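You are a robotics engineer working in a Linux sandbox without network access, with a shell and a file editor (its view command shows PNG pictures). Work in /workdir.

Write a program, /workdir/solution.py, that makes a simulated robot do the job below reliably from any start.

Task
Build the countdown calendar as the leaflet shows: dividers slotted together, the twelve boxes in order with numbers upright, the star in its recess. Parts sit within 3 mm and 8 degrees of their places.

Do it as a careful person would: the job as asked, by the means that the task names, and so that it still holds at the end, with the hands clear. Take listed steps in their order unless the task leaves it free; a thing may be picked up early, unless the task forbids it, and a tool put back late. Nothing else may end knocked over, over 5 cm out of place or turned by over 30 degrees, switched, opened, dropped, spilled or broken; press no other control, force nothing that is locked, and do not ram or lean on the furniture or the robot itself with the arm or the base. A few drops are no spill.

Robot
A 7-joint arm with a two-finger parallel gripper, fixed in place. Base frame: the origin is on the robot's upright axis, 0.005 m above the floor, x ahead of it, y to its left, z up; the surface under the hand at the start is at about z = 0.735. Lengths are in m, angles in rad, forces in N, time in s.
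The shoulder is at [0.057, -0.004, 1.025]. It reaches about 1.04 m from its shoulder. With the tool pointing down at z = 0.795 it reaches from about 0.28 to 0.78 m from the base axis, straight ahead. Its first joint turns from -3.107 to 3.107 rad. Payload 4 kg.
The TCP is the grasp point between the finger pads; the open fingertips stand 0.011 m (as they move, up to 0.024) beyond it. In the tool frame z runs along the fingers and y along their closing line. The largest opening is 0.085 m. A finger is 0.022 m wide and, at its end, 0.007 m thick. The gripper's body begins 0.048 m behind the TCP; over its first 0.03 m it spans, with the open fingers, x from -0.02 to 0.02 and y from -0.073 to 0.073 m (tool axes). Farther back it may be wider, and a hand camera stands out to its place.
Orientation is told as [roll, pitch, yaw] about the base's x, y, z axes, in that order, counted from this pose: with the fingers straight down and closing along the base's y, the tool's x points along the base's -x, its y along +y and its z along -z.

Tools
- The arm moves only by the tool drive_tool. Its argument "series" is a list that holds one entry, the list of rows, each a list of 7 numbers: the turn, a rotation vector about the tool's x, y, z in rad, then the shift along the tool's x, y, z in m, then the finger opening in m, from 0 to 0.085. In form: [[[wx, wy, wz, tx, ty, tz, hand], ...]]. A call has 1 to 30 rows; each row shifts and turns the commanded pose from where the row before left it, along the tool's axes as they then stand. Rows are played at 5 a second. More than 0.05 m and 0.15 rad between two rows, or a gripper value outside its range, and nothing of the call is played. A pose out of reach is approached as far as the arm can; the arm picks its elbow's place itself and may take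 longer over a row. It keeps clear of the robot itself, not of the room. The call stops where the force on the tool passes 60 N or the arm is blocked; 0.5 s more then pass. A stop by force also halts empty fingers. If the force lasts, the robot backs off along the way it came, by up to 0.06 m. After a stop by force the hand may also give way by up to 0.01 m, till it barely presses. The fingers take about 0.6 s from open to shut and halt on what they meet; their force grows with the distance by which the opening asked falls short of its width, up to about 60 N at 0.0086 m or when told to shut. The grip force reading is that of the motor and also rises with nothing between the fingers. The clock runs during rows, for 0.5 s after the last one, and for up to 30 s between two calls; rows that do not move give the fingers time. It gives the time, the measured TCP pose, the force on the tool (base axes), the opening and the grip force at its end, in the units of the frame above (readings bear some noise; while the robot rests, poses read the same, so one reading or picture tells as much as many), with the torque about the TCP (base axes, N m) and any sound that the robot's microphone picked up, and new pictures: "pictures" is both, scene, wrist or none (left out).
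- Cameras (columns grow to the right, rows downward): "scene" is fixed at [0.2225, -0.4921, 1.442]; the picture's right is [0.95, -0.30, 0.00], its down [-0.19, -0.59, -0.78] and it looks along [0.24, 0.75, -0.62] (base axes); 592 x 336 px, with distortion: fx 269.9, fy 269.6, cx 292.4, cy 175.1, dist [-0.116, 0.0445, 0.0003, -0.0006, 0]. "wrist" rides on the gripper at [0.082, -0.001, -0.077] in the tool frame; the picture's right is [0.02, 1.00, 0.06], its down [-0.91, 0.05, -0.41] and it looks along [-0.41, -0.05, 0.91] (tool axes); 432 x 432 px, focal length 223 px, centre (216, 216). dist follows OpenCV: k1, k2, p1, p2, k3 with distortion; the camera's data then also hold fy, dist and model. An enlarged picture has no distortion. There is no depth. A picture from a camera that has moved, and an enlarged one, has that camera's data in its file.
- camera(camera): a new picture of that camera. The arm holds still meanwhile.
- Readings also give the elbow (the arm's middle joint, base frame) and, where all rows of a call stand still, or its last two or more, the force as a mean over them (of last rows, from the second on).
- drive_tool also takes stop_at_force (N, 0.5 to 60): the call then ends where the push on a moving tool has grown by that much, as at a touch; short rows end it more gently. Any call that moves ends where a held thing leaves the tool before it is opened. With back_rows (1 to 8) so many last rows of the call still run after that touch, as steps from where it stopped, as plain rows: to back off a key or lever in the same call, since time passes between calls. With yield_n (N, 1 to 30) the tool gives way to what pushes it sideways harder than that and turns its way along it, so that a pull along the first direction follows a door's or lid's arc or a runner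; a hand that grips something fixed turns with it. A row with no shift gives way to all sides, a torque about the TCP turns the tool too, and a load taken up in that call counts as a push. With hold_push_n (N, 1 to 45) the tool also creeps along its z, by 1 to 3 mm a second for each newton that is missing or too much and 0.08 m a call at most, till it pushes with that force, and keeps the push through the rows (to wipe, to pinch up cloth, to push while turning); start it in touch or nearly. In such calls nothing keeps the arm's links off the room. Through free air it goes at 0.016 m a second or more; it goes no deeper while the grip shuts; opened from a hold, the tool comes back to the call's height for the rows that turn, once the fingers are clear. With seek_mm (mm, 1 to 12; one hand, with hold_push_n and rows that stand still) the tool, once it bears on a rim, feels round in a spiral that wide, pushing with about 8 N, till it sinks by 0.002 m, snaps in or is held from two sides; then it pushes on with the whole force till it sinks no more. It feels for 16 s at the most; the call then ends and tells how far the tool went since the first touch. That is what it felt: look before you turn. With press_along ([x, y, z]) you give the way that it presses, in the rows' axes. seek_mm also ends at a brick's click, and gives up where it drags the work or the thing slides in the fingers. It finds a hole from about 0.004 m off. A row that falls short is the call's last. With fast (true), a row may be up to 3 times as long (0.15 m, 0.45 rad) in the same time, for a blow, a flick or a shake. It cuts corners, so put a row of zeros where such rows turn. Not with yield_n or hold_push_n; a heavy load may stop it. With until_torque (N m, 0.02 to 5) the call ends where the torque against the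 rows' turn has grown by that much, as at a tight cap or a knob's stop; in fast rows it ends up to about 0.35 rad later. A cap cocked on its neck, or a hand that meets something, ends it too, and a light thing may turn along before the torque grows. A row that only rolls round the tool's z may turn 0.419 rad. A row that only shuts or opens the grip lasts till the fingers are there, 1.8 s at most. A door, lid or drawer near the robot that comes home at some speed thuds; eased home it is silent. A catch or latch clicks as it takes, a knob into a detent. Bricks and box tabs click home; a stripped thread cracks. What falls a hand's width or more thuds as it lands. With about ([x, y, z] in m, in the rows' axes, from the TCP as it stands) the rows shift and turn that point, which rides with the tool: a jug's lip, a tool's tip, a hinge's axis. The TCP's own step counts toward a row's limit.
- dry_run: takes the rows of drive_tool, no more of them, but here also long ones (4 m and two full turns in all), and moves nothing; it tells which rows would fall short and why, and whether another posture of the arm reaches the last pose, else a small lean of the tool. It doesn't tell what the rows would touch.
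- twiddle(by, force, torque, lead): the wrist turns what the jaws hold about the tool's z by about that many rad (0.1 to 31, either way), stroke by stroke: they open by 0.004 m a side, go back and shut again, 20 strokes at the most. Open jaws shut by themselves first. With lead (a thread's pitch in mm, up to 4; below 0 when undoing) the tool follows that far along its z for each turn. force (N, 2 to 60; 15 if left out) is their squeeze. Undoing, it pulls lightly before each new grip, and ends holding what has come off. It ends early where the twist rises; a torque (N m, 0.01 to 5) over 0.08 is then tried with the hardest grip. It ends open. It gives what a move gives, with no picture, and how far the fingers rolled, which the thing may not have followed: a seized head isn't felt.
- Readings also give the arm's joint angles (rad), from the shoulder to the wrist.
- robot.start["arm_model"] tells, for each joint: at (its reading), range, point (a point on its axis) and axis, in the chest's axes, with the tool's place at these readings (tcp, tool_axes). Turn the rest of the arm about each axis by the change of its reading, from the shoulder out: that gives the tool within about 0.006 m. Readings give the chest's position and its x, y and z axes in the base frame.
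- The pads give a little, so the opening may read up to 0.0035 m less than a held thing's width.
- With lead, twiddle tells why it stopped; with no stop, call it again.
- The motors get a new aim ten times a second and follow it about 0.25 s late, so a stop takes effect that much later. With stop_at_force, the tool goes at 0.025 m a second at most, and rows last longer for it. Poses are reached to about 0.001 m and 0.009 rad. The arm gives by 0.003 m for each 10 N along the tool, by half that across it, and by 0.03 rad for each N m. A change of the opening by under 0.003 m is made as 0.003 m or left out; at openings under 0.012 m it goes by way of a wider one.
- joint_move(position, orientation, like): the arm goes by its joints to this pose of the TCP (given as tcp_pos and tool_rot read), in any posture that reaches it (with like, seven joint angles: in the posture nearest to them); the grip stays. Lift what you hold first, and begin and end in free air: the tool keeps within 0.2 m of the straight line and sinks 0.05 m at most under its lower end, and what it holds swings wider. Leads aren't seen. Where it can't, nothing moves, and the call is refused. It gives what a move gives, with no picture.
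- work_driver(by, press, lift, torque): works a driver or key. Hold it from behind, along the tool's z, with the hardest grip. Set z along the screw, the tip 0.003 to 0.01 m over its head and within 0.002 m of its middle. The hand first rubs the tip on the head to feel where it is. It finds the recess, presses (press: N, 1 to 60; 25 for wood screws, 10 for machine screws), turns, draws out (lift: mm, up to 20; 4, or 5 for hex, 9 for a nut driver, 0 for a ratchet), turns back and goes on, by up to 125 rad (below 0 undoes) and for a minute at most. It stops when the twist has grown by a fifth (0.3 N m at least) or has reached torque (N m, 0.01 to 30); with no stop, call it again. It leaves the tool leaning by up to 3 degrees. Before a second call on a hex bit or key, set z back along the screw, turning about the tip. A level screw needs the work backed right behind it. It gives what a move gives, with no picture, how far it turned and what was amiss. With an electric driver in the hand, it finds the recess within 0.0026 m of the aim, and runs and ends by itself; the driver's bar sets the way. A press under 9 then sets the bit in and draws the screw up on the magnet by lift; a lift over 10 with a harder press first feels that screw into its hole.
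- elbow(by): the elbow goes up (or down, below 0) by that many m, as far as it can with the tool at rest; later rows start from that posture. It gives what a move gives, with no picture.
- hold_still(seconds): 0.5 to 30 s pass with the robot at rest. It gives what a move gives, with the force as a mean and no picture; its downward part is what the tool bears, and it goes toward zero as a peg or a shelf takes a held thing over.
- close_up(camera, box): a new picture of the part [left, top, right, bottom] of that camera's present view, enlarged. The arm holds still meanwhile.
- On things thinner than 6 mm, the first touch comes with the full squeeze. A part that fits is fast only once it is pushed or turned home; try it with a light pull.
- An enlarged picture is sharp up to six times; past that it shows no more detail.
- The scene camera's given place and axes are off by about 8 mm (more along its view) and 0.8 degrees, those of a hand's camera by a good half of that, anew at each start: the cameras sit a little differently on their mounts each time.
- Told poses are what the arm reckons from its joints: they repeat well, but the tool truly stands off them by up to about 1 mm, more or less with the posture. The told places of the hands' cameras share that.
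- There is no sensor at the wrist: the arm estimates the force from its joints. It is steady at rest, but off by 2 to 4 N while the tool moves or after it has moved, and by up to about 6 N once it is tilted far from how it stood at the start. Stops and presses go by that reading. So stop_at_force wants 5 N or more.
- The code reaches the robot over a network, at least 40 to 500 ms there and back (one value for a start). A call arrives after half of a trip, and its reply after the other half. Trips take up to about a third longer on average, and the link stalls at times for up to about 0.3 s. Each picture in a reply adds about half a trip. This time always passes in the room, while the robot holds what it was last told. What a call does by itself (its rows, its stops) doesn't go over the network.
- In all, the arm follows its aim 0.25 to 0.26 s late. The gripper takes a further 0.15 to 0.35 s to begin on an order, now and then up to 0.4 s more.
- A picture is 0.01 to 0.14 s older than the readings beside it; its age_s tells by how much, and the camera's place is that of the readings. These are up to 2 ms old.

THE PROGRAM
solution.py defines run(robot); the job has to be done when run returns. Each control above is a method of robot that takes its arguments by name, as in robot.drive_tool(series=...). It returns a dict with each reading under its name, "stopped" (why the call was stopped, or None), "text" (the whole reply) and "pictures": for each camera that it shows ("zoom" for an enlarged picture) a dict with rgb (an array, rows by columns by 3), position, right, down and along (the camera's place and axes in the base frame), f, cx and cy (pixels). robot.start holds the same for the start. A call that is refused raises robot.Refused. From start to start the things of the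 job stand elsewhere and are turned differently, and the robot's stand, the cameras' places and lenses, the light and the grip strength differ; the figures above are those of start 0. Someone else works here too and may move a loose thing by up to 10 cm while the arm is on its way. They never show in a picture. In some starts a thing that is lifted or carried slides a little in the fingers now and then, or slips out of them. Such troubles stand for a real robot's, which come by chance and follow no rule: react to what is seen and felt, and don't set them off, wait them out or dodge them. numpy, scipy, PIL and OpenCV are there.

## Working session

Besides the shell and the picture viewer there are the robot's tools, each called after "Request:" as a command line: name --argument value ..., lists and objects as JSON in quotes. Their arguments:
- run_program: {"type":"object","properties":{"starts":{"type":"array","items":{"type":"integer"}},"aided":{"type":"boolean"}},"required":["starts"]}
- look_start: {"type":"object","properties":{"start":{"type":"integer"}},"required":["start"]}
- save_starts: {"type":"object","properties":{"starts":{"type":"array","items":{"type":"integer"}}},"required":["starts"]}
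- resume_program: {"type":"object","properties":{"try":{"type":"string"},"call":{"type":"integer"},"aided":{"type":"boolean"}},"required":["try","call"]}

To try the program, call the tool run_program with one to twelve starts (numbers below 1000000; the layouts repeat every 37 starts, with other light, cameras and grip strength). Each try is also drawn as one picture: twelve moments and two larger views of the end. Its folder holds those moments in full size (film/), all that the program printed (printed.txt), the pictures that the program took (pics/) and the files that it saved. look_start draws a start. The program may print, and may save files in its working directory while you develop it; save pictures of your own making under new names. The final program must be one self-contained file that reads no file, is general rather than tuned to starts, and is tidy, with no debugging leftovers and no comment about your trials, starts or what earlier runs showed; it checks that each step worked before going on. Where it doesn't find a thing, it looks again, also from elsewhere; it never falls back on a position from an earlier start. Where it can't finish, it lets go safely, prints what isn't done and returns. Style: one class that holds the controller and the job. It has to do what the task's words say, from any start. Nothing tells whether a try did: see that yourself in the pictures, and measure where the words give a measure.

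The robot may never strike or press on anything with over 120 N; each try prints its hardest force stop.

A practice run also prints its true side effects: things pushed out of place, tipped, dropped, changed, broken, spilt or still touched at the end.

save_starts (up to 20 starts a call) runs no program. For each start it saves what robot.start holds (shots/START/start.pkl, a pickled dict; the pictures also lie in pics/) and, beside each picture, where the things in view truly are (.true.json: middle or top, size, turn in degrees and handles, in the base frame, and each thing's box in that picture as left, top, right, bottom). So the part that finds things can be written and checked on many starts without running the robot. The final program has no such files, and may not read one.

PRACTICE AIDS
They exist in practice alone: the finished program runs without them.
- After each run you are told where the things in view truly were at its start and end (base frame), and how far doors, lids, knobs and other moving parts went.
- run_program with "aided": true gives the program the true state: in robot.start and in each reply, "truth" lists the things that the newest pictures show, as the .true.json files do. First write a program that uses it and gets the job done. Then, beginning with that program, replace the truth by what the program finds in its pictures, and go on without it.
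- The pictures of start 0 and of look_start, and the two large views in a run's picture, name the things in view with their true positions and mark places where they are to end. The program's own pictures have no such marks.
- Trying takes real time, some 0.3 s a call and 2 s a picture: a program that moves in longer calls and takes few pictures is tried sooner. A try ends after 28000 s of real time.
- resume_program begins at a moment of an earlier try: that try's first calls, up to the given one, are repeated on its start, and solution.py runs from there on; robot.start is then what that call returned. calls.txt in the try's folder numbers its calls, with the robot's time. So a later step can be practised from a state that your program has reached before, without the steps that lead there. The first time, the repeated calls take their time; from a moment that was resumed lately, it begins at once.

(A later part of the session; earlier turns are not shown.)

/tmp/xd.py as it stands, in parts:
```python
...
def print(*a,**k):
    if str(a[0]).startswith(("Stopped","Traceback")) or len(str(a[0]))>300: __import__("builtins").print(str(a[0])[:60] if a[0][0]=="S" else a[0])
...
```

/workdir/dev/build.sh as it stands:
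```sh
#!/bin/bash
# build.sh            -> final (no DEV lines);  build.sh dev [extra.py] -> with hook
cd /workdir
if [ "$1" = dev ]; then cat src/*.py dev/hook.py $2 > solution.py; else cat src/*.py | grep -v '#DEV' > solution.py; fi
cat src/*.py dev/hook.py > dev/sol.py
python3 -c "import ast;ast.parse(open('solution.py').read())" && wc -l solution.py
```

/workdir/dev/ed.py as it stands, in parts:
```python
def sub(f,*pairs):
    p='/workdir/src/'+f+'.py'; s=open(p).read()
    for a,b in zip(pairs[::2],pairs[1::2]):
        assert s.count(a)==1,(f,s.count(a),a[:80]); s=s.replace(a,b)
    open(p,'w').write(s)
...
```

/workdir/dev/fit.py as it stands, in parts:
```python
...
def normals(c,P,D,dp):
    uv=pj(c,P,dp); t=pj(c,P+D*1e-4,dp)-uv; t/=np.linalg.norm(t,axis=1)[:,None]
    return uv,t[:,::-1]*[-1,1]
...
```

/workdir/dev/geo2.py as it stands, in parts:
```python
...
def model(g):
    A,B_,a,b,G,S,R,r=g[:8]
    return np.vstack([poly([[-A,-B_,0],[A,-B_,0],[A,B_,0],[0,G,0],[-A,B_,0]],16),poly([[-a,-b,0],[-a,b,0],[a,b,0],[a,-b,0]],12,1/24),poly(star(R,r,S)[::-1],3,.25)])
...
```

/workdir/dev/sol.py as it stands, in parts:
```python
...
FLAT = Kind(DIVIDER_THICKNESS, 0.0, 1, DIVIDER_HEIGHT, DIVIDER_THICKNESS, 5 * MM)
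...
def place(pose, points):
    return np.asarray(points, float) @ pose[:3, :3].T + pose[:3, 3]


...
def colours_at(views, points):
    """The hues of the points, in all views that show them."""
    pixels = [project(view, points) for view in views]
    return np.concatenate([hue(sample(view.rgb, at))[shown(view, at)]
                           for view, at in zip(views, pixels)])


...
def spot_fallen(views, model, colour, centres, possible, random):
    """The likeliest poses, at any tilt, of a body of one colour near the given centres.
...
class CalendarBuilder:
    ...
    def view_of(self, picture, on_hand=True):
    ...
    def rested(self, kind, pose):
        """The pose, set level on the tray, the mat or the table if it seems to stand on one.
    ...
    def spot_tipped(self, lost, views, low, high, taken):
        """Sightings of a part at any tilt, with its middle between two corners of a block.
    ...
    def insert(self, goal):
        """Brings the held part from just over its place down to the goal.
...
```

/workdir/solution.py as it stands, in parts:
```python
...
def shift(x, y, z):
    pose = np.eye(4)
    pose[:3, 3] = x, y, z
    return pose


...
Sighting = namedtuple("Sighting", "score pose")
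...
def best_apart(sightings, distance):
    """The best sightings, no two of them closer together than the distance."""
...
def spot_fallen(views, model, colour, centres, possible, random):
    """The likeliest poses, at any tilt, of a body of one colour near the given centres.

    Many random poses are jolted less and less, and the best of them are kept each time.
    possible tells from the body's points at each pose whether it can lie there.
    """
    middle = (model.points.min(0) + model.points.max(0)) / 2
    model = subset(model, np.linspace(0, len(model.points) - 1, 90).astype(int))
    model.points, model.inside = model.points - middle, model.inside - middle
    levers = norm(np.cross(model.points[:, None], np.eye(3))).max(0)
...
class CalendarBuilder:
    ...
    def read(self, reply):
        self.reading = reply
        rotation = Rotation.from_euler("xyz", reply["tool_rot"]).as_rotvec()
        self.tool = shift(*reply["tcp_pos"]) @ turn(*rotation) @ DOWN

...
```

```bash
cd /workdir && cat src/f_find.py
```

```text
    def check_tray(self):
        """Measures the tray's pose anew from where the hand stands."""
        view = self.picture(place(self.tray, self.models["tray"].points), 0.01)
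        hide(view, place(view.tool @ self.held.pose, self.models[self.held.part.kind].points))
        slack = [MM, MM, 0.3 * MM, 0.001, 0.001, 0.01]
        found = best_of(fit([view], self.models["tray"], self.tray, slack, within * MM)
                        for within in (3, 7, 15))
        log("tray", found.score, len(found.met), p6(inverse(self.tray) @ found.pose))  #DEV
        if found.score > 0.5:
            tray = level([*found.pose[:2, 3], self.tray[2, 3]], yaw_of(found.pose))
            for part in self.placed.values():
                part.pose = tray @ inverse(self.tray) @ part.pose
            self.tray = tray

    # ------------------------------------------------------------ finding the parts

    def over_tray(self, points):
        """Which of the points lie over the tray, or beside its gable."""
        x, y, _ = place(inverse(self.tray), points).T / self.scale
        return (abs(x) < TRAY_OUTER[0]) & (y > -TRAY_OUTER[1]) & (y < TRAY_APEX)

    def buried(self, points):
        """Whether a body with these points would stick in the table or in the tray's wood."""
        x, y, z = np.moveaxis(place(inverse(self.tray), points), -1, 0) / self.scale
        roof = 0.57 * abs(x) + 0.82 * (y - TRAY_APEX)
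        outside = np.max([abs(x) - TRAY_OUTER[0], -y - TRAY_OUTER[1], roof], 0)
        cells = np.min([TRAY_INNER[0] - abs(x), TRAY_INNER[1] - abs(y), z + DIVIDER_HEIGHT], 0)
        recess = np.minimum(RECESS_RADII[0] - np.hypot(x, y - RECESS_Y), z + RECESS_DEPTH)
        clear = np.minimum(np.max([outside, cells, recess, z], 0), z + TRAY_HEIGHT + MAT_THICKNESS)
        return np.minimum(clear, 0).mean(-1) < -2 * MM

    def points_of(self, part):
        return place(part.pose, self.models[part.kind].points)

    def model_at(self, kind, pose):
        """The edges of a part; of one that stands sunk in the tray, only those of its top."""
        model = self.models[kind]
        x, y, z = place(inverse(self.tray), origin(pose)) / self.scale
        sunk = abs(x) < TRAY_INNER[0] and abs(y) < TRAY_INNER[1] and z < KINDS[kind].height - 0.02
        return subset(model, model.normals[:, 2] > 0.9) if sunk and not tipped(pose) else model

    def measure(self, kind, views, guess):
        """The part that the views show at about that pose, or None."""
        model, number = self.model_at(kind, guess), 0
        points, glimpses = place(guess, model.points), views
        views = [view for view in glimpses if shown(view, project(view, points)).mean() > 0.55]
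        if not views:
            return None
        if kind == "box":
            found = fit(views, model, guess, [0.002, 0.002, 0.004, 0.1, 0.1, 0.1], 4 * MM)
            likeness, number, pose = read_number(views[0], found.pose, self.scale)
            score = (likeness + 3 * found.score) / 4 * (likeness > (0.75 if tipped(pose) else 0.88))
        elif kind == "star":
            found = fit(views, model, guess, [0.002, 0.002, 0.004, 0.05, 0.05, 0.1], 4 * MM)
            pose, score = found.pose, found.score ** 2
        elif on_face(guess):
            found = fit(views, self.bodies[kind], guess, [MM, MM, MM, 0.05, 0.02, 0.02], 1.5 * MM)
            pose, score = found.pose, np.sqrt(found.score)
        else:
            slack = [0.002, 0.001, 0.002, 0.01, 0.02, 0.02]
            found = fit(views, model, guess, slack, 2 * MM)
            ends = find_ends(glimpses, found.pose, DIVIDER_LENGTH[kind] * self.scale, 12 * MM, 3)
            found = fit(views, model, ends.pose, slack, 2 * MM)
            pose, score = found.pose, np.cbrt(ends.score * found.score ** 2)
        if score < 0.52 or self.buried(place(pose, model.points)):
            return None
        top = place(pose, model.inside[(model.normals[:, 2] > 0.9) & (model.faces >= (kind == "box"))])
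        return SimpleNamespace(kind=kind, number=number, pose=self.rested(kind, pose), score=score,
                               colour=np.median(colours_at(views, top), 0), views=views)

    def rested(self, kind, pose):
        """The pose, set level on the tray, the mat or the table if it seems to stand on one.

        A holder hides a divider's foot, so a slight lean of it to one side isn't believed.
        """
        foot = pose[2, 3] - KINDS[kind].height * self.scale
        plumb = (abs(pose[2, :2]) < [0.03, 0.2 if kind in DIVIDER_LENGTH else 0.03]).all()
        for ground in (self.tray[2, 3], self.mat, self.mat - MAT_THICKNESS):
            if plumb and abs(foot - ground) < 2 * MM:
                return raised(level(origin(pose), yaw_of(pose)), ground - foot)
        return pose

    def spot_blocks(self, kind, views, planes, half):
        """The boxes or stars whose tops lie in the planes, within half of their middles."""
        spotter = spot_boxes if kind == "box" else spot_star
        parts = [self.measure(kind, [view], one.pose) for view, plane in product(views, planes)
                 for one in spotter(view, plane, half, self.scale) if one.score > 0.75]
        return best_apart(filter(None, parts), 25 * MM)

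    def spot_standing(self, views, planes, half, spotter=spot_dividers):
        """The dividers whose top edges lie in the planes, within half of their middles."""
        lengths = {kind: length * self.scale for kind, length in DIVIDER_LENGTH.items()}
        sightings = [one for plane in planes
                     for one in spotter(views, plane, half, lengths["short"])]
        parts, slack = [], [0.002, 0.001, 0.001, 0.01, 0.01, 0.02]
        for _, guess in best_apart(sightings, -1)[:30]:
            if any(on_divider(guess, other) for other in parts):
                continue
            line = fit(views, self.model_at("short", guess), guess, slack, 2 * MM).pose
            ends = {kind: find_ends(views, line, lengths[kind], 0.075, 15) for kind in lengths}
            part = best_of(self.measure(kind, views, end.pose)
                           for kind, end in ends.items() if end.score > 0.5)
            if part and not any(on_divider(part.pose, other) for other in parts):
                parts.append(part)
        return parts

    def planes(self, kind, x, y, grounds):
        """The planes of the tops of such parts, if they stand so high over the mat."""
        top = (KINDS[kind].height - TRAY_HEIGHT) * self.scale
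        return [self.tray @ shift(x, y, top + ground) for ground in grounds]

    def stand_over(self, x, y):
        """Takes the camera over a spot, given in the tray's axes."""
        point = place(self.tray, [x, y, 0])
        point[:2] *= max(1.0, 0.4 / norm(point[:2]))
        self.look_down(point, 0.3, yaw_of(self.tray))

    def others(self):
        """All parts but the one that is being worked on."""
        return self.loose + list(self.placed.values())

    def is_new(self, part):
        if part.kind in DIVIDER_LENGTH:
            return not any(on_divider(part.pose, other) for other in self.others())
        return not any(alike(part, other) for other in self.others())

    def survey(self, aside=0.0, back=0.0):
        """Looks over the whole table and adds the parts that aren't listed yet."""
        columns = aside + 0.2 * np.arange(-2, 3)
        stations = [(x, -0.06, (-0.11, 0.09)) for x in columns]
        stations += [(x, 0.16, (0.08,)) for x in columns[::-1]]
        views, parts = [], []
        for x, y, rows in stations:
            self.stand_over(x, y + back)
            for row in np.add(rows, back):
                views.append(self.picture(place(self.tray, rectangle(0.14, 0.12) + [x, row, 0])))
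                for kind in ("box", "star"):
                    planes = self.planes(kind, x, row, (0, 0.03))
                    parts += self.spot_blocks(kind, views[-1:], planes, 0.17)
        parts = best_apart(parts, 25 * MM)
        parts += self.spot_standing(views, self.planes("short", 0, 0, (0, -MAT_THICKNESS)), 0.4)
        for part in best_apart(parts, 0):
            listed, needed = (sum(alike(part, other) for other in group)
                              for group in (self.others(), self.steps))
            if listed < needed and self.is_new(part):
                self.loose.append(part)
                log("loose", part.kind, part.number, part.score, p6(inverse(self.tray) @ part.pose))  #DEV

    def spot_tipped(self, lost, views, low, high, taken):
        """Sightings of a part at any tilt, with its middle between two corners of a block.

        Its middle keeps away from the taken points.
        """
        def possible(bodies):
            return (norm(bodies.mean(1)[:, None] - taken) > 10 * MM).all(1) & ~self.buried(bodies)

        centres = self.random.uniform(low, high, (30000, 3))
        return spot_fallen(views, self.bodies[lost.kind], lost.colour, centres, possible, self.random)

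    def starts(self, wanted, views, guess):
        """Poses near the guess from which to measure a part, the likeliest first."""
        if wanted.kind not in DIVIDER_LENGTH:
            spotter = spot_boxes if wanted.kind == "box" else spot_star
            tops = [one.pose for one in spotter(views[0], guess, 10 * MM, self.scale)] + [guess]
            tilts = [(0, 0, 0), *ring(0.3, 6), *ring(0.6, 12)]
            return [top @ turn(*tilt) for tilt in tilts for top in tops]
        if on_face(guess):
            middle = place(guess, [0, 0, -DIVIDER_HEIGHT / 2])
            best = self.spot_tipped(wanted, views, middle - 0.02, middle + 0.02, np.zeros((0, 3)))[0]
            log("rate", best.score)  #DEV
            return [best.pose] * int(best.score > 0.42)
        return ([guess @ shift(0, y * MM, 0) for y in (0, -1.5, 1.5, -3, 3, -4.5, 4.5)]
                + [guess @ shift(0, 0, z * MM) for z in (-6, 6, 12)])

    def look_at(self, wanted, guess, yaw=None):
        """The wanted part, seen from close by, if it is near the guess; else None.

        Dividers, and parts that don't stand upright, are looked at from several sides.
        """
        kind, divider = wanted.kind, wanted.kind in DIVIDER_LENGTH
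        points = place(guess, self.models[kind].points)
        if yaw is None or tipped(guess):
            yaw = sideways(bearing(guess[:3, 0] if divider else tilt_of(guess)), origin(guess))
        across = place(turn(0, 0, yaw), [0, 0.065, 0])
        across *= np.copysign(1, across @ guess[:3, 2])
        views, parts = [], []
        sides = (1, 0, -1) if tipped(guess) else (1, -1) if divider else (0,)
        for side in sides:
            self.look_down(origin(guess) + side * across, 0.175 if any(sides) else 0.145, yaw)
            views.append(self.picture(points, 15 * MM))
        for start in self.starts(wanted, views, guess):
            part = self.measure(kind, views, start)
            if part and part.score > 0.6 and alike(part, wanted) and self.is_new(part):
                parts.append(part)
                if part.score > 0.9:
                    break
        part = best_of(parts)
        log("look", kind, part and (part.number, round(float(part.score), 2), p6(inverse(guess) @ part.pose).round(1), p6(inverse(self.tray) @ part.pose).round(1)))  #DEV
        if part and tipped(part.pose) and not tipped(guess):
            return self.look_at(wanted, part.pose)
        return part

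    def guesses(self, lost, views, point):
        """Poses in which the views may show the lost part near a point: upright ones first."""
        kind = lost.kind
        x, y, _ = place(inverse(self.tray), point)
        if kind in DIVIDER_LENGTH:
            grounds = (0, -MAT_THICKNESS, TRAY_HEIGHT * self.scale)
            parts = self.spot_standing(views, self.planes(kind, x, y, grounds), 0.12)
            parts += self.spot_standing(views, self.planes(kind, x, y, [0.025]), 0.12, spot_sloping)
        else:
            parts = self.spot_blocks(kind, views, self.planes(kind, x, y, (0, 0.018, 0.036)), 0.13)
        yield from (part.pose for part in best_apart(parts, 2 * MM)
                    if alike(part, lost) and self.is_new(part) and part.score > 0.68)
        taken = np.reshape([self.points_of(other).mean(0) for other in self.others()], (-1, 3))
        low, high = np.array([[-0.11, -0.11, -0.006], [0.11, 0.11, 0.07]]) + [*point[:2], self.mat]
        for _ in range(3):
            score, pose = self.spot_tipped(lost, views, low, high, taken)[0]
            log("fallen", score, p6(inverse(self.tray) @ pose))  #DEV
            if score < 0.3:
                return
            taken = np.vstack([taken, place(pose, self.bodies[kind].points).mean(0)])
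            depth = (KINDS[kind].height + (kind == "box") * KNOB_HEIGHT) * self.scale
            ways = [pose, pose @ shift(0, 0, -depth) @ turn(0, np.pi, 0)]
            lowest = -0.4 if kind == "box" else 0
            yield from (way for way in sorted(ways, key=lambda way: -way[2, 2]) if way[2, 2] >= lowest)

    def search(self, lost, point):
        """Looks round a point from three sides for a part that was moved or has fallen."""
        x, y, _ = place(inverse(self.tray), point)
        half = 0.18 if lost.kind in DIVIDER_LENGTH else 0.13
        views = []
        for aside, back in ((0.04, -0.11), (-0.07, 0), (0.04, 0.11)):
            self.stand_over(x + aside, y + back)
            views.append(self.picture(place(self.tray, rectangle(half, 0.12) + [x, y, 0])))
        looks = (self.look_at(lost, guess) for guess in self.guesses(lost, views, point))
        return next(filter(None, looks), None)

    def unlist(self, wanted):
        """Takes such a part off the list of loose ones: the nearest that stands, or the topmost."""
        def order(part):
            middle = self.points_of(part).mean(0)
            return (1, -middle[2]) if tipped(part.pose) else (0, norm(middle - SHOULDER))

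        part = min((part for part in self.loose if alike(part, wanted)), key=order, default=None)
        self.loose = [other for other in self.loose if other is not part]
        return part

    def looks_for(self, part, target):
        """What each look finds, from where the part fell or was last seen to the whole table."""
        point, self.slip = self.slip, None
        if point is not None:
            yield self.search(part, point)
        yield self.look_at(part, part.pose, yaw_of(self.plan_grasp(part, target).tool @ DOWN))
        if point is None:
            point = origin(part.pose)
            yield self.search(part, point)
        table = place(self.tray, [*product(0.15 * np.arange(-2, 3), (-0.15, 0.07), [0])])
        for spot in [*point + ring(0.1, 4), *sorted(table, key=lambda spot: norm(spot - point))]:
            yield self.search(part, spot)
```

```bash
cd /workdir && cat src/g_job.py
```

```text
    # ------------------------------------------------------------ taking a part

    def handles(self, part):
        """What the fingers can take a part by: the kind of grip, the pose of its top, its width."""
        kind, pose = KINDS[part.kind], part.pose
        if part.kind not in DIVIDER_LENGTH or not on_face(pose):
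            return [(kind, pose, kind.width * self.scale)]
        height, thickness = DIVIDER_HEIGHT * self.scale, DIVIDER_THICKNESS * self.scale
        slope = np.arctan2(pose[2, 2], abs(pose[2, 1]))
        rise, run = abs(np.sin(slope)), np.cos(slope)
        middle = (pose @ level([0, 0, -height / 2], np.pi * (pose[2, 1] < 0))
                  @ turn(slope - np.pi / 2, 0, 0))
        top = middle @ shift(0, 0, thickness - (height * rise + thickness * run) / 2)
        handles = [(FLAT, top, height * run + thickness * rise)]
        off = inverse(self.bench(part, FLAT)) @ middle
        if abs(slope) > 0.3:
            middle, slope = middle @ turn(0, 0, np.pi * (slope < 0)), abs(slope)
            angle = np.clip(SCOOP_LEAN, slope, slope + 0.35)
        elif norm(rotvec(off)) < 0.12 and (abs(origin(off)) < [10 * MM, 2.5 * MM, 4 * MM]).all():
            handles, angle = [], slope + SCOOP_LEAN
        else:
            return handles
        edge = middle @ turn(-slope, 0, 0) @ shift(0, -height / 2, -thickness / 2)
        width = (thickness + SCOOP.bite * self.scale * np.cos(angle)) / np.sin(angle)
        return [*handles, (SCOOP, edge @ turn(angle, 0, 0) @ shift(0, width / 2, 0), width)]

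    def grips(self, part, kind):
        """Ways to hold a part: the hand's offset, how deep it bites and what speaks against it."""
        if part.kind == "star":
            return [(turn(0, 0, yaw) @ level([0, 2.4 * MM * self.scale, 0], flip), 1.0, 0.0)
                    for yaw in np.radians(range(0, 360, 72)) for flip in (0, np.pi)]
        if part.kind == "box":
            pitches = (-0.8, -0.4, 0, 0.4, 0.8, 1.1, 1.3) if tipped(part.pose) else (0,)
            return [(turn(0, 0, yaw) @ turn(0, pitch, 0) @ shift(-5 * MM * np.sign(pitch), 0, 0),
                     1.0, pitch ** 2)
                    for yaw, pitch in product(np.radians(range(0, 360, 15)), pitches)]
        half = DIVIDER_LENGTH[part.kind] * self.scale / 2
        if kind is FLAT:
            # The hand leans, so that the fingertips' corners get right down to the ground.
            slots = np.multiply(DIVIDER_SLOTS[part.kind], self.scale)
            spots = [x for x in np.linspace(-1, 1, 25) * (half - 6 * MM)
                     if abs(x - slots).min() > 8 * MM]
            return [(level([x, 0, 0], flip) @ turn(0, side * pitch, 0) @ shift(-side * 0.01, 0, 0),
                     1.0, 4 * abs(x) + 2 * abs(pitch - 0.45) + 10 * abs(part.pose[2, 2]))
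                    for x, flip, side in product(spots, (0, np.pi), (-1, 1))
                    for pitch in (0.2, 0.45, 0.8)]
        if kind is SCOOP:
            return [(level([x, 0, 0], flip), 1.0, 10 * abs(x))
                    for x in np.linspace(-1, 1, 45) * (half + 2 * MM) for flip in (0, np.pi)]
        ways = [(pitch, 1) for pitch in (-0.5, -0.3, -0.15, 0, 0.15, 0.3, 0.5)] + [(0, 0.45)]
        return [(level([share * (half - 16 * MM), 0, 0], flip) @ turn(0, pitch, 0), bite,
                 (share != 0 or pitch != 0 or bite < 1) + abs(share) / 4 + abs(pitch) + 1 - bite)
                for flip, share, (pitch, bite) in product((0, np.pi), np.arange(-3, 4) / 3, ways)]

    def obstacles(self, part):
        """Points on what stands round a part: the tray, the other parts, the wooden holders."""
        points = place(self.tray, self.models["tray"].points)
        if part.kind in DIVIDER_LENGTH and tipped(part.pose):
            own, across = self.points_of(part), unit(np.cross(UP, part.pose[:3, 0]))
            middle = [*own.mean(0)[:2], self.mat + HOLDER_HEIGHT]
            rails = grid(0.1, 0.1, 2 * MM).reshape(-1, 3) + middle
            wooden = [wood(sample(view.rgb, project(view, rails))) > 0.5 for view in part.views]
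            points = np.vstack([points, rails[np.all([~self.over_tray(rails), *wooden], 0)]])
            points = points[abs((points - middle) @ across) > np.ptp(own @ across) / 2 + 2 * MM]
        return np.vstack([points, *map(self.points_of, self.others())])

    @staticmethod
    def crowding(tool, gap, obstacles):
        """By how many millimetres the open fingers come too near to the obstacles."""
        x, y, z = place(inverse(tool), obstacles).T
        behind = fingertip(gap) - z
        outer = gap / 2 + np.interp(behind, [4 * MM, 7 * MM], [7 * MM, 13 * MM])
        clearance = np.max([abs(x) - 11 * MM, abs(y) - outer, -behind], 0).min()
        return max(0.0, 1.5 - clearance / MM)

    def strain(self, tool):
        """What speaks against a tool pose: the wrist's range, the leaflet, things on the table."""
        twist = abs(twist_of(tool))
        inward = -tool[:2, 2] @ unit(wrist_of(tool)[:2])
        hand = place(inverse(self.tray) @ tool, HAND)
        return (0.1 * twist ** 2 + 10 * max(0, twist - 2.5) + 10 * max(0, inward - 0.15)
                + 20 * max(0, hand[:2, 1].mean() - 0.19) + 200 * max(0, 0.012 - hand[:, 2].min()))

    def hold_for(self, pose, target, symmetry):
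        """Of the target's turns, the best one for a part that is so held, and its cost."""
        options = []
        for angle in np.arange(symmetry) * 2 * np.pi / symmetry:
            turned = target @ turn(0, 0, angle)
            tool = raised(turned, 0.04) @ inverse(pose)
            cost = self.strain(tool) + 300 * max(0, norm(wrist_of(tool)) - FULL_REACH)
            options.append((cost + 0.1 * abs(twist_of(tool) - twist_of(self.aim)), turned, cost))
        return min(options, key=lambda option: option[0])[1:]

    def grasps(self, part, target, kind, top, width):
        """The ways to take a part to the target by one handle, each with what speaks against it."""
        obstacles = self.obstacles(part)
        tips = rectangle(11 * MM, width / 2 + 7 * MM, fingertip(width))
        for grip, bite, cost in self.grips(part, kind):
            depth = kind.bite * bite * self.scale
            centre = top @ shift(0, 0, -depth / 2) @ grip
            upright = centre @ shift(0, 0, fingertip(width) - depth / 2) @ DOWN
            tool = leaned(upright, origin(centre), FULL_REACH)
            dip = -depth - place(inverse(top) @ tool, tips)[:, 2].min()
            tool = shift(*top[:3, 2] * dip) @ tool
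            cost += self.strain(tool) + 25 * abs(rotvec(inverse(upright) @ tool)[0])
            cost += 2 * (1 + tool[2, 2])
            if not tipped(part.pose):
                cost += min(2, self.hold_for(inverse(tool) @ top, target, kind.symmetry)[1])
            for step in (inverse(tool) @ miss.tool for miss in self.misses if miss.kind is kind):
                cost += 2 + 3 * step[1, 1] ** 8 * np.exp(-norm(origin(step)) / (25 * MM))
            for room, squeezed in ((8 * MM, 0), (4 * MM, 0.6)):
                crowding = self.crowding(tool, width + room, obstacles)
                yield SimpleNamespace(kind=kind, top=top, width=width, tool=tool, gap=width + room,
                                      cost=cost + squeezed + crowding)

    def plan_grasp(self, part, target):
        grasps = [grasp for handle in self.handles(part)
                  for grasp in self.grasps(part, target, *handle)]
        g = min(grasps, key=lambda grasp: grasp.cost); log("grasp", "F" * (g.kind is FLAT) + "S" * (g.kind is SCOOP), g.cost, twist_of(g.tool), p6(inverse(g.top) @ g.tool @ DOWN), g.gap, self.crowding(g.tool, g.gap, self.obstacles(part)))  #DEV
        return min(grasps, key=lambda grasp: grasp.cost)

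    def reach(self, grasp, tolerance):
        self.ease(grasp)
        if norm(origin(self.tool) - origin(grasp)) > tolerance:
            raise RuntimeError("something is in the fingers' way")

    def close_on(self, part, kind, top, width):
        """Shuts the fingers on a part whose top lies between them, and notes how they hold it."""
        gap = self.grip(width - kind.squeeze)
        log("gripped", (gap - width) * 1000, self.reading["grasp_force"], self.reading["force"], p6(inverse(top) @ self.tool @ DOWN))  #DEV
        least_gap = max(width - 0.6 * kind.squeeze, 1.2 * MM)
        if not least_gap < gap < width + 4 * MM:
            raise RuntimeError("the fingers missed it")
        pose = inverse(self.tool) @ top
        centre = np.array([0, 0, fingertip(gap) - kind.bite / 2])
        for axis in (2, 0) if part.kind in DIVIDER_LENGTH else (2,):
            line = pose[:3, axis]
            pose = turned_about(pose, centre, np.cross(line, unit(line * [1, 0, 1])))
        if part.kind != "star":
            pose[1, 3] = 0
        self.held = SimpleNamespace(part=part, kind=kind, pose=pose, width=width, least_gap=least_gap,
                                    upright=kind is not FLAT and part.pose[:3, 2] @ top[:3, 2] > 0)

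    def take(self, part, target):
        """Grips the part and lifts it a little."""
        plan = self.plan_grasp(part, target)
        kind, top, width, grasp, self.gap = plan.kind, plan.top, plan.width, plan.tool, plan.gap
        self.misses.append(plan)
        near = 25 * MM if tipped(part.pose) else kind.bite + 6 * MM
        self.travel(leaned(grasp @ shift(0, 0, -0.05), origin(top), FULL_REACH),
                    grasp @ shift(0, 0, -near))
        if kind in (FLAT, SCOOP):
            # The fingertips feel for the ground or the divider's face and close in light touch.
            self.reach(grasp @ shift(0, 0, 2.5 * MM), 6 * MM)
            log("ground", kind is SCOOP, p6(inverse(grasp) @ self.tool), self.reading["force"])  #DEV
            self.play([raised(self.aim, -MM)] * 2)
            if kind is SCOOP or self.grip(width - kind.squeeze) < width - 2 * MM:
                top = self.scoop(top @ shift(0, 0, SCOOP.bite - kind.bite))
                kind, width = KINDS[part.kind], DIVIDER_THICKNESS * self.scale
        else:
            self.reach(grasp, 2 * MM)
            if self.tool[2, 3] < grasp[2, 3] - MM:
                self.move(raised(self.aim, 1.2 * MM))
        self.close_on(part, kind, top, width)
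        if not self.move(raised(self.aim, 12 * MM), step=6.5 * MM):
            raise RuntimeError("it is stuck")
        self.misses.pop()

    def scoop(self, top):
        """Pinches a slanting divider's edge and lifts it until it hangs between the pads."""
        in_hand = inverse(self.tool) @ top
        self.grip(0)
        log("pinched", self.reading["force"], self.reading["finger_gap"])  #DEV
        self.move(raised(self.aim, 20 * MM), step=4 * MM)
        return self.tool @ in_hand

    def check_hold(self, doubt=0.15 * MM):
        """Measures how the part sits in the fingers; doubt is that along a divider."""
        held, model = self.held, self.models[self.held.part.kind]
        view = self.picture(place(self.tool @ held.pose, model.points), 8 * MM)
        slack, slides = [2 * MM, 0.5 * MM, 2 * MM, 0.01, 0.03, 0.03], (0, 4 * MM, 8 * MM)
        if held.part.kind in DIVIDER_LENGTH:
            slack, slides = [doubt, 0.5 * MM, 0.5 * MM, 0.003, 0.002, 0.01], (0,)
        fits = [fit([view], model, raised(view.tool @ held.pose, -slide), slack, 2.5 * MM,
                    view.tool @ shift(0, 0, 18 * MM)) for slide in slides]
        found = best_of(fits)
        pose = inverse(view.tool) @ found.pose
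        log("hold", found.score, len(found.met), (origin(pose) - origin(held.pose)) * 1000, np.degrees(rotvec(pose @ inverse(held.pose))), origin(pose) * 1000)  #DEV
        _STATE.setdefault("hold", []).append((len(_VIEWS) - 1, held.part.kind, held.pose, pose))  #DEV
        if found.score > 0.5:
            held.pose = pose

    def held_well(self, target):
        """Whether the part can go to the target as it is held."""
        kind, pose = self.held.kind, self.held.pose
        bite = fingertip(self.held.width) - pose[2, 3]
        return (self.held.upright and norm(tilt_of(DOWN @ pose)) < 0.1
                and abs(pose[0, 3]) < 6 * MM and bite > 0.55 * kind.bite
                and self.hold_for(pose, target, kind.symmetry)[1] < 2.5)

    # ------------------------------------------------------------ placing a part

    def let_go(self):
        width, self.held = self.held.width, None
        self.grip(width + 4 * MM)

    def withdraw(self):
        self.move(self.aim, self.aim @ shift(0, 0, -0.03), step=8 * MM)

    def bench(self, part, kind):
        """Where a part's top is when it is set down on the gable."""
        x, y = PITCH, TRAY_INNER[1] + 19 * MM
        if kind is FLAT:
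            x, y = 0, TRAY_INNER[1] + DIVIDER_HEIGHT / 2 - OVERHANG
        elif part.kind in DIVIDER_LENGTH:
            x, y = 0, TRAY_OUTER[1]
        return self.tray @ shift(*np.array([x, y, kind.height]) * self.scale)

    def over_bench(self, to_stay=True):
        """Carries the held part over the gable and gives the pose in which to set it down.

        A divider that is to stay there is laid over, lest it topple into the cells.
        """
        held, part = self.held, self.held.part
        target = self.bench(part, held.kind)
        symmetry = held.kind.symmetry if part.kind in DIVIDER_LENGTH else 24
        if symmetry == 2 and to_stay:
            height = DIVIDER_HEIGHT * self.scale
            target = (target @ shift(0, 0.6 * height, MM - height) @ turn(SCOOP_LEAN, 0, 0)
                      @ shift(0, 0, height))
        target = self.hold_for(held.pose, target, symmetry)[0]
        target = leaned(target @ inverse(held.pose), origin(target), FULL_REACH) @ held.pose
        self.travel(raised(target, 18 * MM) @ inverse(held.pose))
        if part.kind not in DIVIDER_LENGTH:
            self.check_hold()
        return target

    def set_down(self, target, beyond=0.5 * MM):
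        """Lowers the held part so far beyond the target, or until it touches, and lets go."""
        held, part = self.held, self.held.part
        self.ease(raised(target, -beyond) @ inverse(held.pose), 6, 1.5 * MM)
        log("set down", p6(inverse(target) @ self.tool @ held.pose), self.reading["force"], self.reading["joint angles"])  #DEV
        self.let_go()
        part.pose = target
        if held.kind is FLAT:
            edge = np.array([0, DIVIDER_HEIGHT, DIVIDER_THICKNESS]) * self.scale / 2
            part.pose = target @ shift(*-edge) @ turn(np.pi / 2, 0, 0)

    def regrip(self):
        """Stands the held divider on the gable and slides the opened fingers to its middle."""
        held, target = self.held, self.over_bench(to_stay=False)
        flip = np.pi * (held.pose[0, 0] > 0)
        self.set_down(target, 20 * MM)
        depth = fingertip(held.width) - held.kind.bite * self.scale
        self.reach(target @ level([0, 0, depth], flip) @ DOWN, 3 * MM)
        self.close_on(held.part, held.kind, target, held.width)
        self.check_hold(3 * MM)

    def settle(self, goal, tolerance):
        """Goes to the goal until the hand's turn about the vertical is right."""
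        for _ in range(8):
            self.move(goal @ turn(0, 0, 0.02), goal)
            if abs(rotvec(inverse(goal) @ self.tool)[2]) < tolerance:
                return

    def feel_in(self, start):
        """Presses lightly from a pose in touch and feels round until the part sinks."""
        along = (start @ self.held.pose)[:3, 0]
        across = np.cross(UP, along)
        if self.held.part.kind in DIVIDER_LENGTH:
            path = [(0, 0), (0, 1.1), (0, -1.1), (1, -1.3), (1, 1.3), (-1, 1.3), (-1, -1.3),
                    (0, -2.2), (0, 2.2)]
        else:
            path = [(0, 0), *ring(1.3, 7)[:, :2], *ring(2.2, 10)[:, :2]]
        for x, y in path:
            pose = shift(*(x * along + y * across - 2 * UP) * MM) @ start
            self.play([pose] * 2)
            log("feel", round(x, 1), round(y, 1), (origin(self.tool) - origin(pose)) * 1000, self.reading["force"], self.reading["wrist_torque"])  #DEV
            if self.tool[2, 3] - pose[2, 3] < 0.8 * MM:
                return True
        return False

    def insert(self, goal):
        """Brings the held part from just over its place down to the goal.

        The camera sees a held divider edge-on and can't tell how far it has slid down in the
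        fingers, so it is lowered slowly and may be home before the hand is.
        """
        kind, divider = self.held.kind, self.held.part.kind in DIVIDER_LENGTH
        doubt, step = (kind.bite, 1.5 * MM) if divider else (2 * MM, 4 * MM)
        self.settle(raised(goal, kind.sunk * self.scale + doubt), 0.002 if divider else 0.005)
        if not divider and not self.feel_in(raised(goal, kind.sunk * self.scale)):
            return False
        for _ in range(4):
            self.ease(raised(self.aim, goal[2, 3] - self.aim[2, 3]), 8, step)
            log("sunk", (origin(self.tool) - origin(goal)) * 1000, self.reading["force"])  #DEV
            if self.tool[2, 3] - goal[2, 3] < 2 * MM:
                return True
            if not self.feel_in(shift(*origin(self.tool) - origin(goal)) @ goal):
                break
        return self.tool[2, 3] - goal[2, 3] < doubt

    def put(self, target):
        """Puts the held part into its place and lets go. False if it doesn't go in."""
        kind = self.held.kind
        target = self.hold_for(self.held.pose, target, kind.symmetry)[0]
        spot = inverse(self.tray) @ target
        clear = kind.sunk * self.scale + 18 * MM
        self.travel(raised(target, clear) @ inverse(self.held.pose))
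        self.check_hold()
        self.check_tray()
        goal = self.tray @ spot @ inverse(self.held.pose)
        if not self.insert(goal):
            self.move(raised(self.aim, goal[2, 3] + clear - self.aim[2, 3]), step=0.01)
            return False
        self.held.part.pose = self.tray @ spot
        self.let_go()
        return True

    # ------------------------------------------------------------ the job

    def leaflet(self):
        """The leaflet's steps: each part's kind and number, and its place in the tray."""
        def step(kind, number, x, y, yaw=0.0):
            top = KINDS[kind].height - KINDS[kind].sunk
            spot = level(np.array([x, y, top]) * self.scale, yaw)
            return SimpleNamespace(kind=kind, number=number, spot=spot)

        return ([step("long", 0, 0, y * PITCH) for y in (0.5, -0.5)]
                + [step("short", 0, x * PITCH, 0, np.pi / 2) for x in (-1, 1, 0)]
                + [step("box", n + 1, (n % 4 - 1.5) * PITCH, (1 - n // 4) * PITCH)
                   for n in range(12)]
                + [step("star", 0, 0, RECESS_Y)])

    def sits_at(self, part, step):
        off = inverse(self.tray @ step.spot) @ part.pose
        return (norm(origin(off)) < 2.7 * MM and off[2, 2] > np.cos(0.08)
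                and abs(wrap(yaw_of(off), 2 * np.pi / KINDS[part.kind].symmetry)) < 0.1)

    def carry(self, part, target):
        """Takes the part to the target or, if it isn't held right for that, to the gable."""
        self.take(part, target)
        on_edge = part.kind in DIVIDER_LENGTH and self.held.upright
        for failures in range(3):
            if on_edge and (failures or not self.held_well(target)):
                self.regrip()
            if self.held_well(target) and self.put(target):
                break
        else:
            self.set_down(self.over_bench())
        self.withdraw()

    def free_hand(self):
        """Sets down what the hand holds, on the gable if it can, opens it and draws it back."""
        with suppress(RuntimeError):
            if self.held:
                self.set_down(self.over_bench())
        if self.held:
            self.set_down(self.aim @ self.held.pose, self.aim[2, 3] - self.mat)
        self.grip(self.reading["finger_gap"] + 4 * MM)
        self.withdraw()

    def build_in(self, step):
        """Carries a part until it is seen to sit in the step's place, and gives that part."""
        self.misses = []
        if not any(alike(step, part) for part in self.loose):
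            self.survey(0.1, -0.1)
        part = self.unlist(step)
        for _ in range(16):
            target = self.tray @ step.spot
            seen = part and next(filter(None, self.looks_for(part, target)), None)
            if not seen:
                raise RuntimeError("a part is nowhere to be seen")
            part.pose, part.views = seen.pose, seen.views
            if self.sits_at(part, step):
                return part
            if tipped(part.pose) and not self.over_tray(self.points_of(part)).any():
                self.loose.append(part)
                fallen, part = part, self.unlist(step)
                if part is not fallen:
                    continue
            try:
                self.carry(part, target)
            except RuntimeError as trouble:
                log("TROUBLE", trouble, p6(inverse(self.tray) @ self.tool @ DOWN)); print(len(_REC), end=" ")  #DEV
                print(f"{name_of(part)}: {trouble}")
                self.free_hand()
        raise RuntimeError("a part won't go into its place")

    def build(self):
        """Does the steps that aren't done, in their order."""
        for index, step in enumerate(self.steps):
            if index not in self.placed:
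                log("=====", step.kind, step.number)  #DEV
                _STATE.setdefault("lists", {})[index] = _lists(self)  #DEV
                if index >= _STATE.get("until", 99): return  #DEV
                self.placed[index] = self.build_in(step)

    def inspect(self):
        """Looks over the calendar and lists as loose the boxes and the star if not in place."""
        self.stand_over(0, 0.02)
        view = self.picture(place(self.tray, self.models["tray"].points), 0.01)
        for index, part in list(self.placed.items()):
            if part.kind not in DIVIDER_LENGTH:
                seen = self.measure(part.kind, [view], part.pose)
                off = seen and inverse(part.pose) @ seen.pose
                log("inspect", part.number, seen and (round(seen.score, 2), p6(off)))  #DEV
                if not (seen and alike(seen, part) and norm(off[:2, 3]) < 2 * MM
                        and norm(rotvec(off)) < 0.12):
                    self.loose.append(self.placed.pop(index))

    def run(self):
        try:
            self.calibrate()
            self.steps = self.leaflet()
            self.survey()
            self.build()
            self.inspect()
            self.build()
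        except (RuntimeError, self.robot.Refused) as trouble:
            log(_tb.format_exc())  #DEV
            undone = [step for index, step in enumerate(self.steps) if index not in self.placed]
            print(f"Stopped: {trouble}. Not done: {', '.join(map(name_of, undone))}.")
            with suppress(RuntimeError, self.robot.Refused):
                self.free_hand()


def run(robot):
    CalendarBuilder(robot).run()
```

```bash
cd /workdir && cp -r src /tmp/src_ctx7 && dev/build.sh && awk 'length>100{print FILENAME": "FNR": "length": "$0}' solution.py; grep -n "log(\|_STATE\|_REC\|_VIEWS\|p6(\|_tb\|DEV" solution.py | grep -v "np.log"; python3 -m pyflakes solution.py 2>&1 | head; python3 -m pycodestyle --max-line-length=100 solution.py 2>&1 | head; python3 - <<'E'
import ast,re,collections
s=open('/workdir/solution.py').read()
t=ast.parse(s)
words=collections.Counter(re.findall(r'[A-Za-z_][A-Za-z_0-9]*',s))
for n in ast.walk(t):
    if isinstance(n,(ast.FunctionDef,ast.ClassDef)) and words[n.name]<2: print('unused def',n.name)
    if isinstance(n,(ast.Import,ast.ImportFrom)):
        for a in n.names:
            if words[a.asname or a.name]<2: print('unused import',a.name)
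for n in t.body:
    if isinstance(n,ast.Assign):
        for x in n.targets:
            if isinstance(x,ast.Name) and words[x.id]<2: print('unused const',x.id)
# unused locals / args
for f in ast.walk(t):
    if isinstance(f,ast.FunctionDef):
        stores=set(); loads=set()
        for n in ast.walk(f):
            if isinstance(n,ast.Name): (stores if isinstance(n.ctx,ast.Store) else loads).add(n.id)
        for a in f.args.args: stores.add(a.arg)
        u=stores-loads-{'_','self'}
        if u: print(f.name,'unused',u)
        if 'self' in [a.arg for a in f.args.args] and 'self' not in loads: print(f.name,'no self use')
attrs=collections.Counter(re.findall(r'self\.([a-z_]+)',s))
print([a for a,c in attrs.items() if c<2 and 'def '+a not in s])
E
```

```text
1644 solution.py
solution.py: 897: 101:                 reply = self.robot.close_up(camera="wrist", box=[left, top, left + side, top + side])
solution.py: 1040: 103:         top = place(pose, model.inside[(model.normals[:, 2] > 0.9) & (model.faces >= (kind == "box"))])
solution.py: 1130: 102:         return spot_fallen(views, self.bodies[lost.kind], lost.colour, centres, possible, self.random)
solution.py: 1141: 101:             best = self.spot_tipped(wanted, views, middle - 0.02, middle + 0.02, np.zeros((0, 3)))[0]
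solution.py: 1195: 103:             yield from (way for way in sorted(ways, key=lambda way: -way[2, 2]) if way[2, 2] >= lowest)
solution.py: 1369: 102:         self.held = SimpleNamespace(part=part, kind=kind, pose=pose, width=width, least_gap=least_gap,
python3.13: No module named pyflakes
python3.13: No module named pycodestyle
unused def __init__
[]
```

```bash
cd /workdir && cat dev/ed.py dev/ends.py && ls runs | tail -8 && ls runs/038_start162 && nproc
```

```text
def sub(f,*pairs):
    p='/workdir/src/'+f+'.py'; s=open(p).read()
    for a,b in zip(pairs[::2],pairs[1::2]):
        assert s.count(a)==1,(f,s.count(a),a[:80]); s=s.replace(a,b)
    open(p,'w').write(s)
def between(f,a,b,new):
    p='/workdir/src/'+f+'.py'; s=open(p).read(); i=s.index(a); j=s.index(b,i+1) if b else len(s)
    open(p,'w').write(s[:i]+new+s[j:])
# ends.py rundirs : the last wide zoom picture of each run
import sys,glob,cv2,json,numpy as np
sys.path.insert(0,'/workdir/dev')
from load import mont
ims=[]
for d in sys.argv[1:]:
    fs=sorted(glob.glob(d+'/pics/*.png'),key=lambda f:int(f.split('/')[-1].split('_')[0]))[-6:]
    def wide(f):
        j=json.load(open(f[:-4]+'.json')); return j.get('f',j.get('fx'))
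    f=[f for f in fs if wide(f)<800][-1:] or fs[-1:]
    im=cv2.imread(f[0]); cv2.putText(im,d.split('_')[-1],(4,24),0,0.8,(255,255,255),2); ims.append(im)
mont(ims,min(5,len(ims)) if len(ims)!=6 else 3,'/workdir/view/m.png',0.8)
036_start152
037_start152
038_start152
038_start159
038_start161
038_start162
038_start164
038_start165
calls.txt
film
film.png
log.txt
pics
printed.txt
rec.pkl
solution.py
2
```

```bash
cd /workdir && python3 - <<'E'
import sys; sys.path.insert(0,'dev')
from ed import *
sub('e_control',
'''                reply = self.robot.close_up(camera="wrist", box=[left, top, left + side, top + side])
                return self.view_of(reply["pictures"]["zoom"])
''',
'''                box = [left, top, left + side, top + side]
                reply = self.robot.close_up(camera="wrist", box=box)
                return self.view_of(reply["pictures"]["zoom"])
''')
sub('f_find',
'''        top = place(pose, model.inside[(model.normals[:, 2] > 0.9) & (model.faces >= (kind == "box"))])
        return SimpleNamespace(kind=kind, number=number, pose=self.rested(kind, pose), score=score,
                               colour=np.median(colours_at(views, top), 0), views=views)
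''',
'''        top = (model.normals[:, 2] > 0.9) & (model.faces >= (kind == "box"))
        colour = np.median(colours_at(views, place(pose, model.inside[top])), 0)
        return SimpleNamespace(kind=kind, number=number, pose=self.rested(kind, pose), score=score,
                               colour=colour, views=views)
''',
'''        centres = self.random.uniform(low, high, (30000, 3))
        return spot_fallen(views, self.bodies[lost.kind], lost.colour, centres, possible, self.random)
''',
'''        body, centres = self.bodies[lost.kind], self.random.uniform(low, high, (30000, 3))
        return spot_fallen(views, body, lost.colour, centres, possible, self.random)[0]
''',
'''        """Sightings of a part at any tilt, with its middle between two corners of a block.
''',
'''        """The best sighting of a part at any tilt, with its middle between a block's corners.
''',
'''            best = self.spot_tipped(wanted, views, middle - 0.02, middle + 0.02, np.zeros((0, 3)))[0]
''',
'''            best = self.spot_tipped(wanted, views, middle - 0.02, middle + 0.02, np.zeros((0, 3)))
''',
'''self.spot_tipped(lost, views, low, high, taken)[0]''','''self.spot_tipped(lost, views, low, high, taken)''',
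'''            lowest = -0.4 if kind == "box" else 0
            yield from (way for way in sorted(ways, key=lambda way: -way[2, 2]) if way[2, 2] >= lowest)
''',
'''            ways.sort(key=lambda way: -way[2, 2])
            yield from (way for way in ways if way[2, 2] >= (-0.4 if kind == "box" else 0))
''')
sub('g_job',
'''        self.held = SimpleNamespace(part=part, kind=kind, pose=pose, width=width, least_gap=least_gap,
                                    upright=kind is not FLAT and part.pose[:3, 2] @ top[:3, 2] > 0)
''',
'''        upright = kind is not FLAT and part.pose[:3, 2] @ top[:3, 2] > 0
        self.held = SimpleNamespace(part=part, kind=kind, pose=pose, width=width,
                                    least_gap=least_gap, upright=upright)
''')
E
grep -n "spot_tipped\|spot_fallen" src/*.py dev/*.py | grep -v "^dev/sol.py" | cut -c1-170; tail -3 src/d_parts.py | cat -A | cut -c1-100; head -3 src/e_control.py | cat -A; head -2 src/f_find.py | cat -A;  tail -2 src/e_control.py | cat -A
```

```text
src/d_parts.py:205:def spot_fallen(views, model, colour, centres, possible, random):
src/f_find.py:151:    def spot_tipped(self, lost, views, low, high, taken):
src/f_find.py:160:        return spot_fallen(views, body, lost.colour, centres, possible, self.random)[0]
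src/f_find.py:171:            best = self.spot_tipped(wanted, views, middle - 0.02, middle + 0.02, np.zeros((0, 3)))
src/f_find.py:220:            score, pose = self.spot_tipped(lost, views, low, high, taken)
dev/t_tip.py:11:    S=spot_fallen(views,subset(m,abs(m.normals[:,1])>.9),col,mid+b.random.uniform(-1,1,(3000,3))*0.025,lambda p:~b.buried(p),b.random)
        poses = tries.reshape(*scores.shape, 4, 4)[np.arange(len(scores)), scores.argmax(1)]$
    return best_apart([Sighting(score, pose @ shift(*-middle))$
                       for score, pose in zip(scores.max(1), poses)], 0)[:5]$
$
class CalendarBuilder:$
    """The controller and the job."""$
$
    def check_tray(self):$
        self.models = {kind: edge_model(kind, self.scale) for kind in ("tray", *KINDS)}$
        self.bodies = {kind: edge_model(kind, self.scale, fallen=True) for kind in KINDS}$
```

```bash
cd /workdir && python3 - <<'E'
import sys; sys.path.insert(0,'dev')
from ed import *
sub('d_parts',
'''    return best_apart([Sighting(score, pose @ shift(*-middle))
                       for score, pose in zip(scores.max(1), poses)], 0)[:5]
''',
'''    return Sighting(scores.max(), poses[scores.max(1).argmax()] @ shift(*-middle))

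''',
'"""The likeliest poses, at any tilt,','"""The likeliest pose, at any tilt,')
sub('f_find','possible, self.random)[0]','possible, self.random)')
E
dev/build.sh && awk 'length>100' solution.py; grep -n -B3 "^class \|^def run" solution.py; grep -n "#" solution.py | grep -v '^[0-9]*:[.+o# -]*$' | cut -c1-150
```

```text
1647 solution.py
725-    return Sighting(scores.max(), poses[scores.max(1).argmax()] @ shift(*-middle))
726-
727-
728:class CalendarBuilder:
--
1643-                self.free_hand()
1644-
1645-
1646:def run(robot):
22:# The robot.
31:# The outermost points of the camera, the knuckles and the wrist, in the tool's axes.
36:# The kit. The tray's x runs along its rows and its y towards the gable.
61:# For each kind of part: its height, how deep it sits in the tray, how many turns of it look
62:# alike, how wide it is between the fingers, how far they reach down its sides and by how much
63:# they squeeze it. The boxes are light cartons, which a hard grip would crush.
71:# A divider that lies flat is taken by its long edges and laid on the gable, with its top edge
72:# overhanging the cells. One with room under an edge is scooped up by that edge, with a hand
73:# that leans far enough to get a finger under it.
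79:# The numbers on the knobs, a character to the millimetre, from bare to full ink.
80:INK = ".-+o#"
132:# ---------------------------------------------------------------- geometry
246:# ---------------------------------------------------------------- shapes
247:# A shape is a list of flat outlines, each running anticlockwise round its face.
331:# ---------------------------------------------------------------- pictures
332:# A view has a picture (rgb), the camera's pose, f and centre, and the mask of its fingers.
751:    # ------------------------------------------------------------ moving
854:    # ------------------------------------------------------------ looking
914:    # ------------------------------------------------------------ the tray
989:    # ------------------------------------------------------------ finding the parts
1233:    # ------------------------------------------------------------ taking a part
1271:            # The hand leans, so that the fingertips' corners get right down to the ground.
1384:            # The fingertips feel for the ground or the divider's face and close in light touch.
1428:    # ------------------------------------------------------------ placing a part
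1544:    # ------------------------------------------------------------ the job
```

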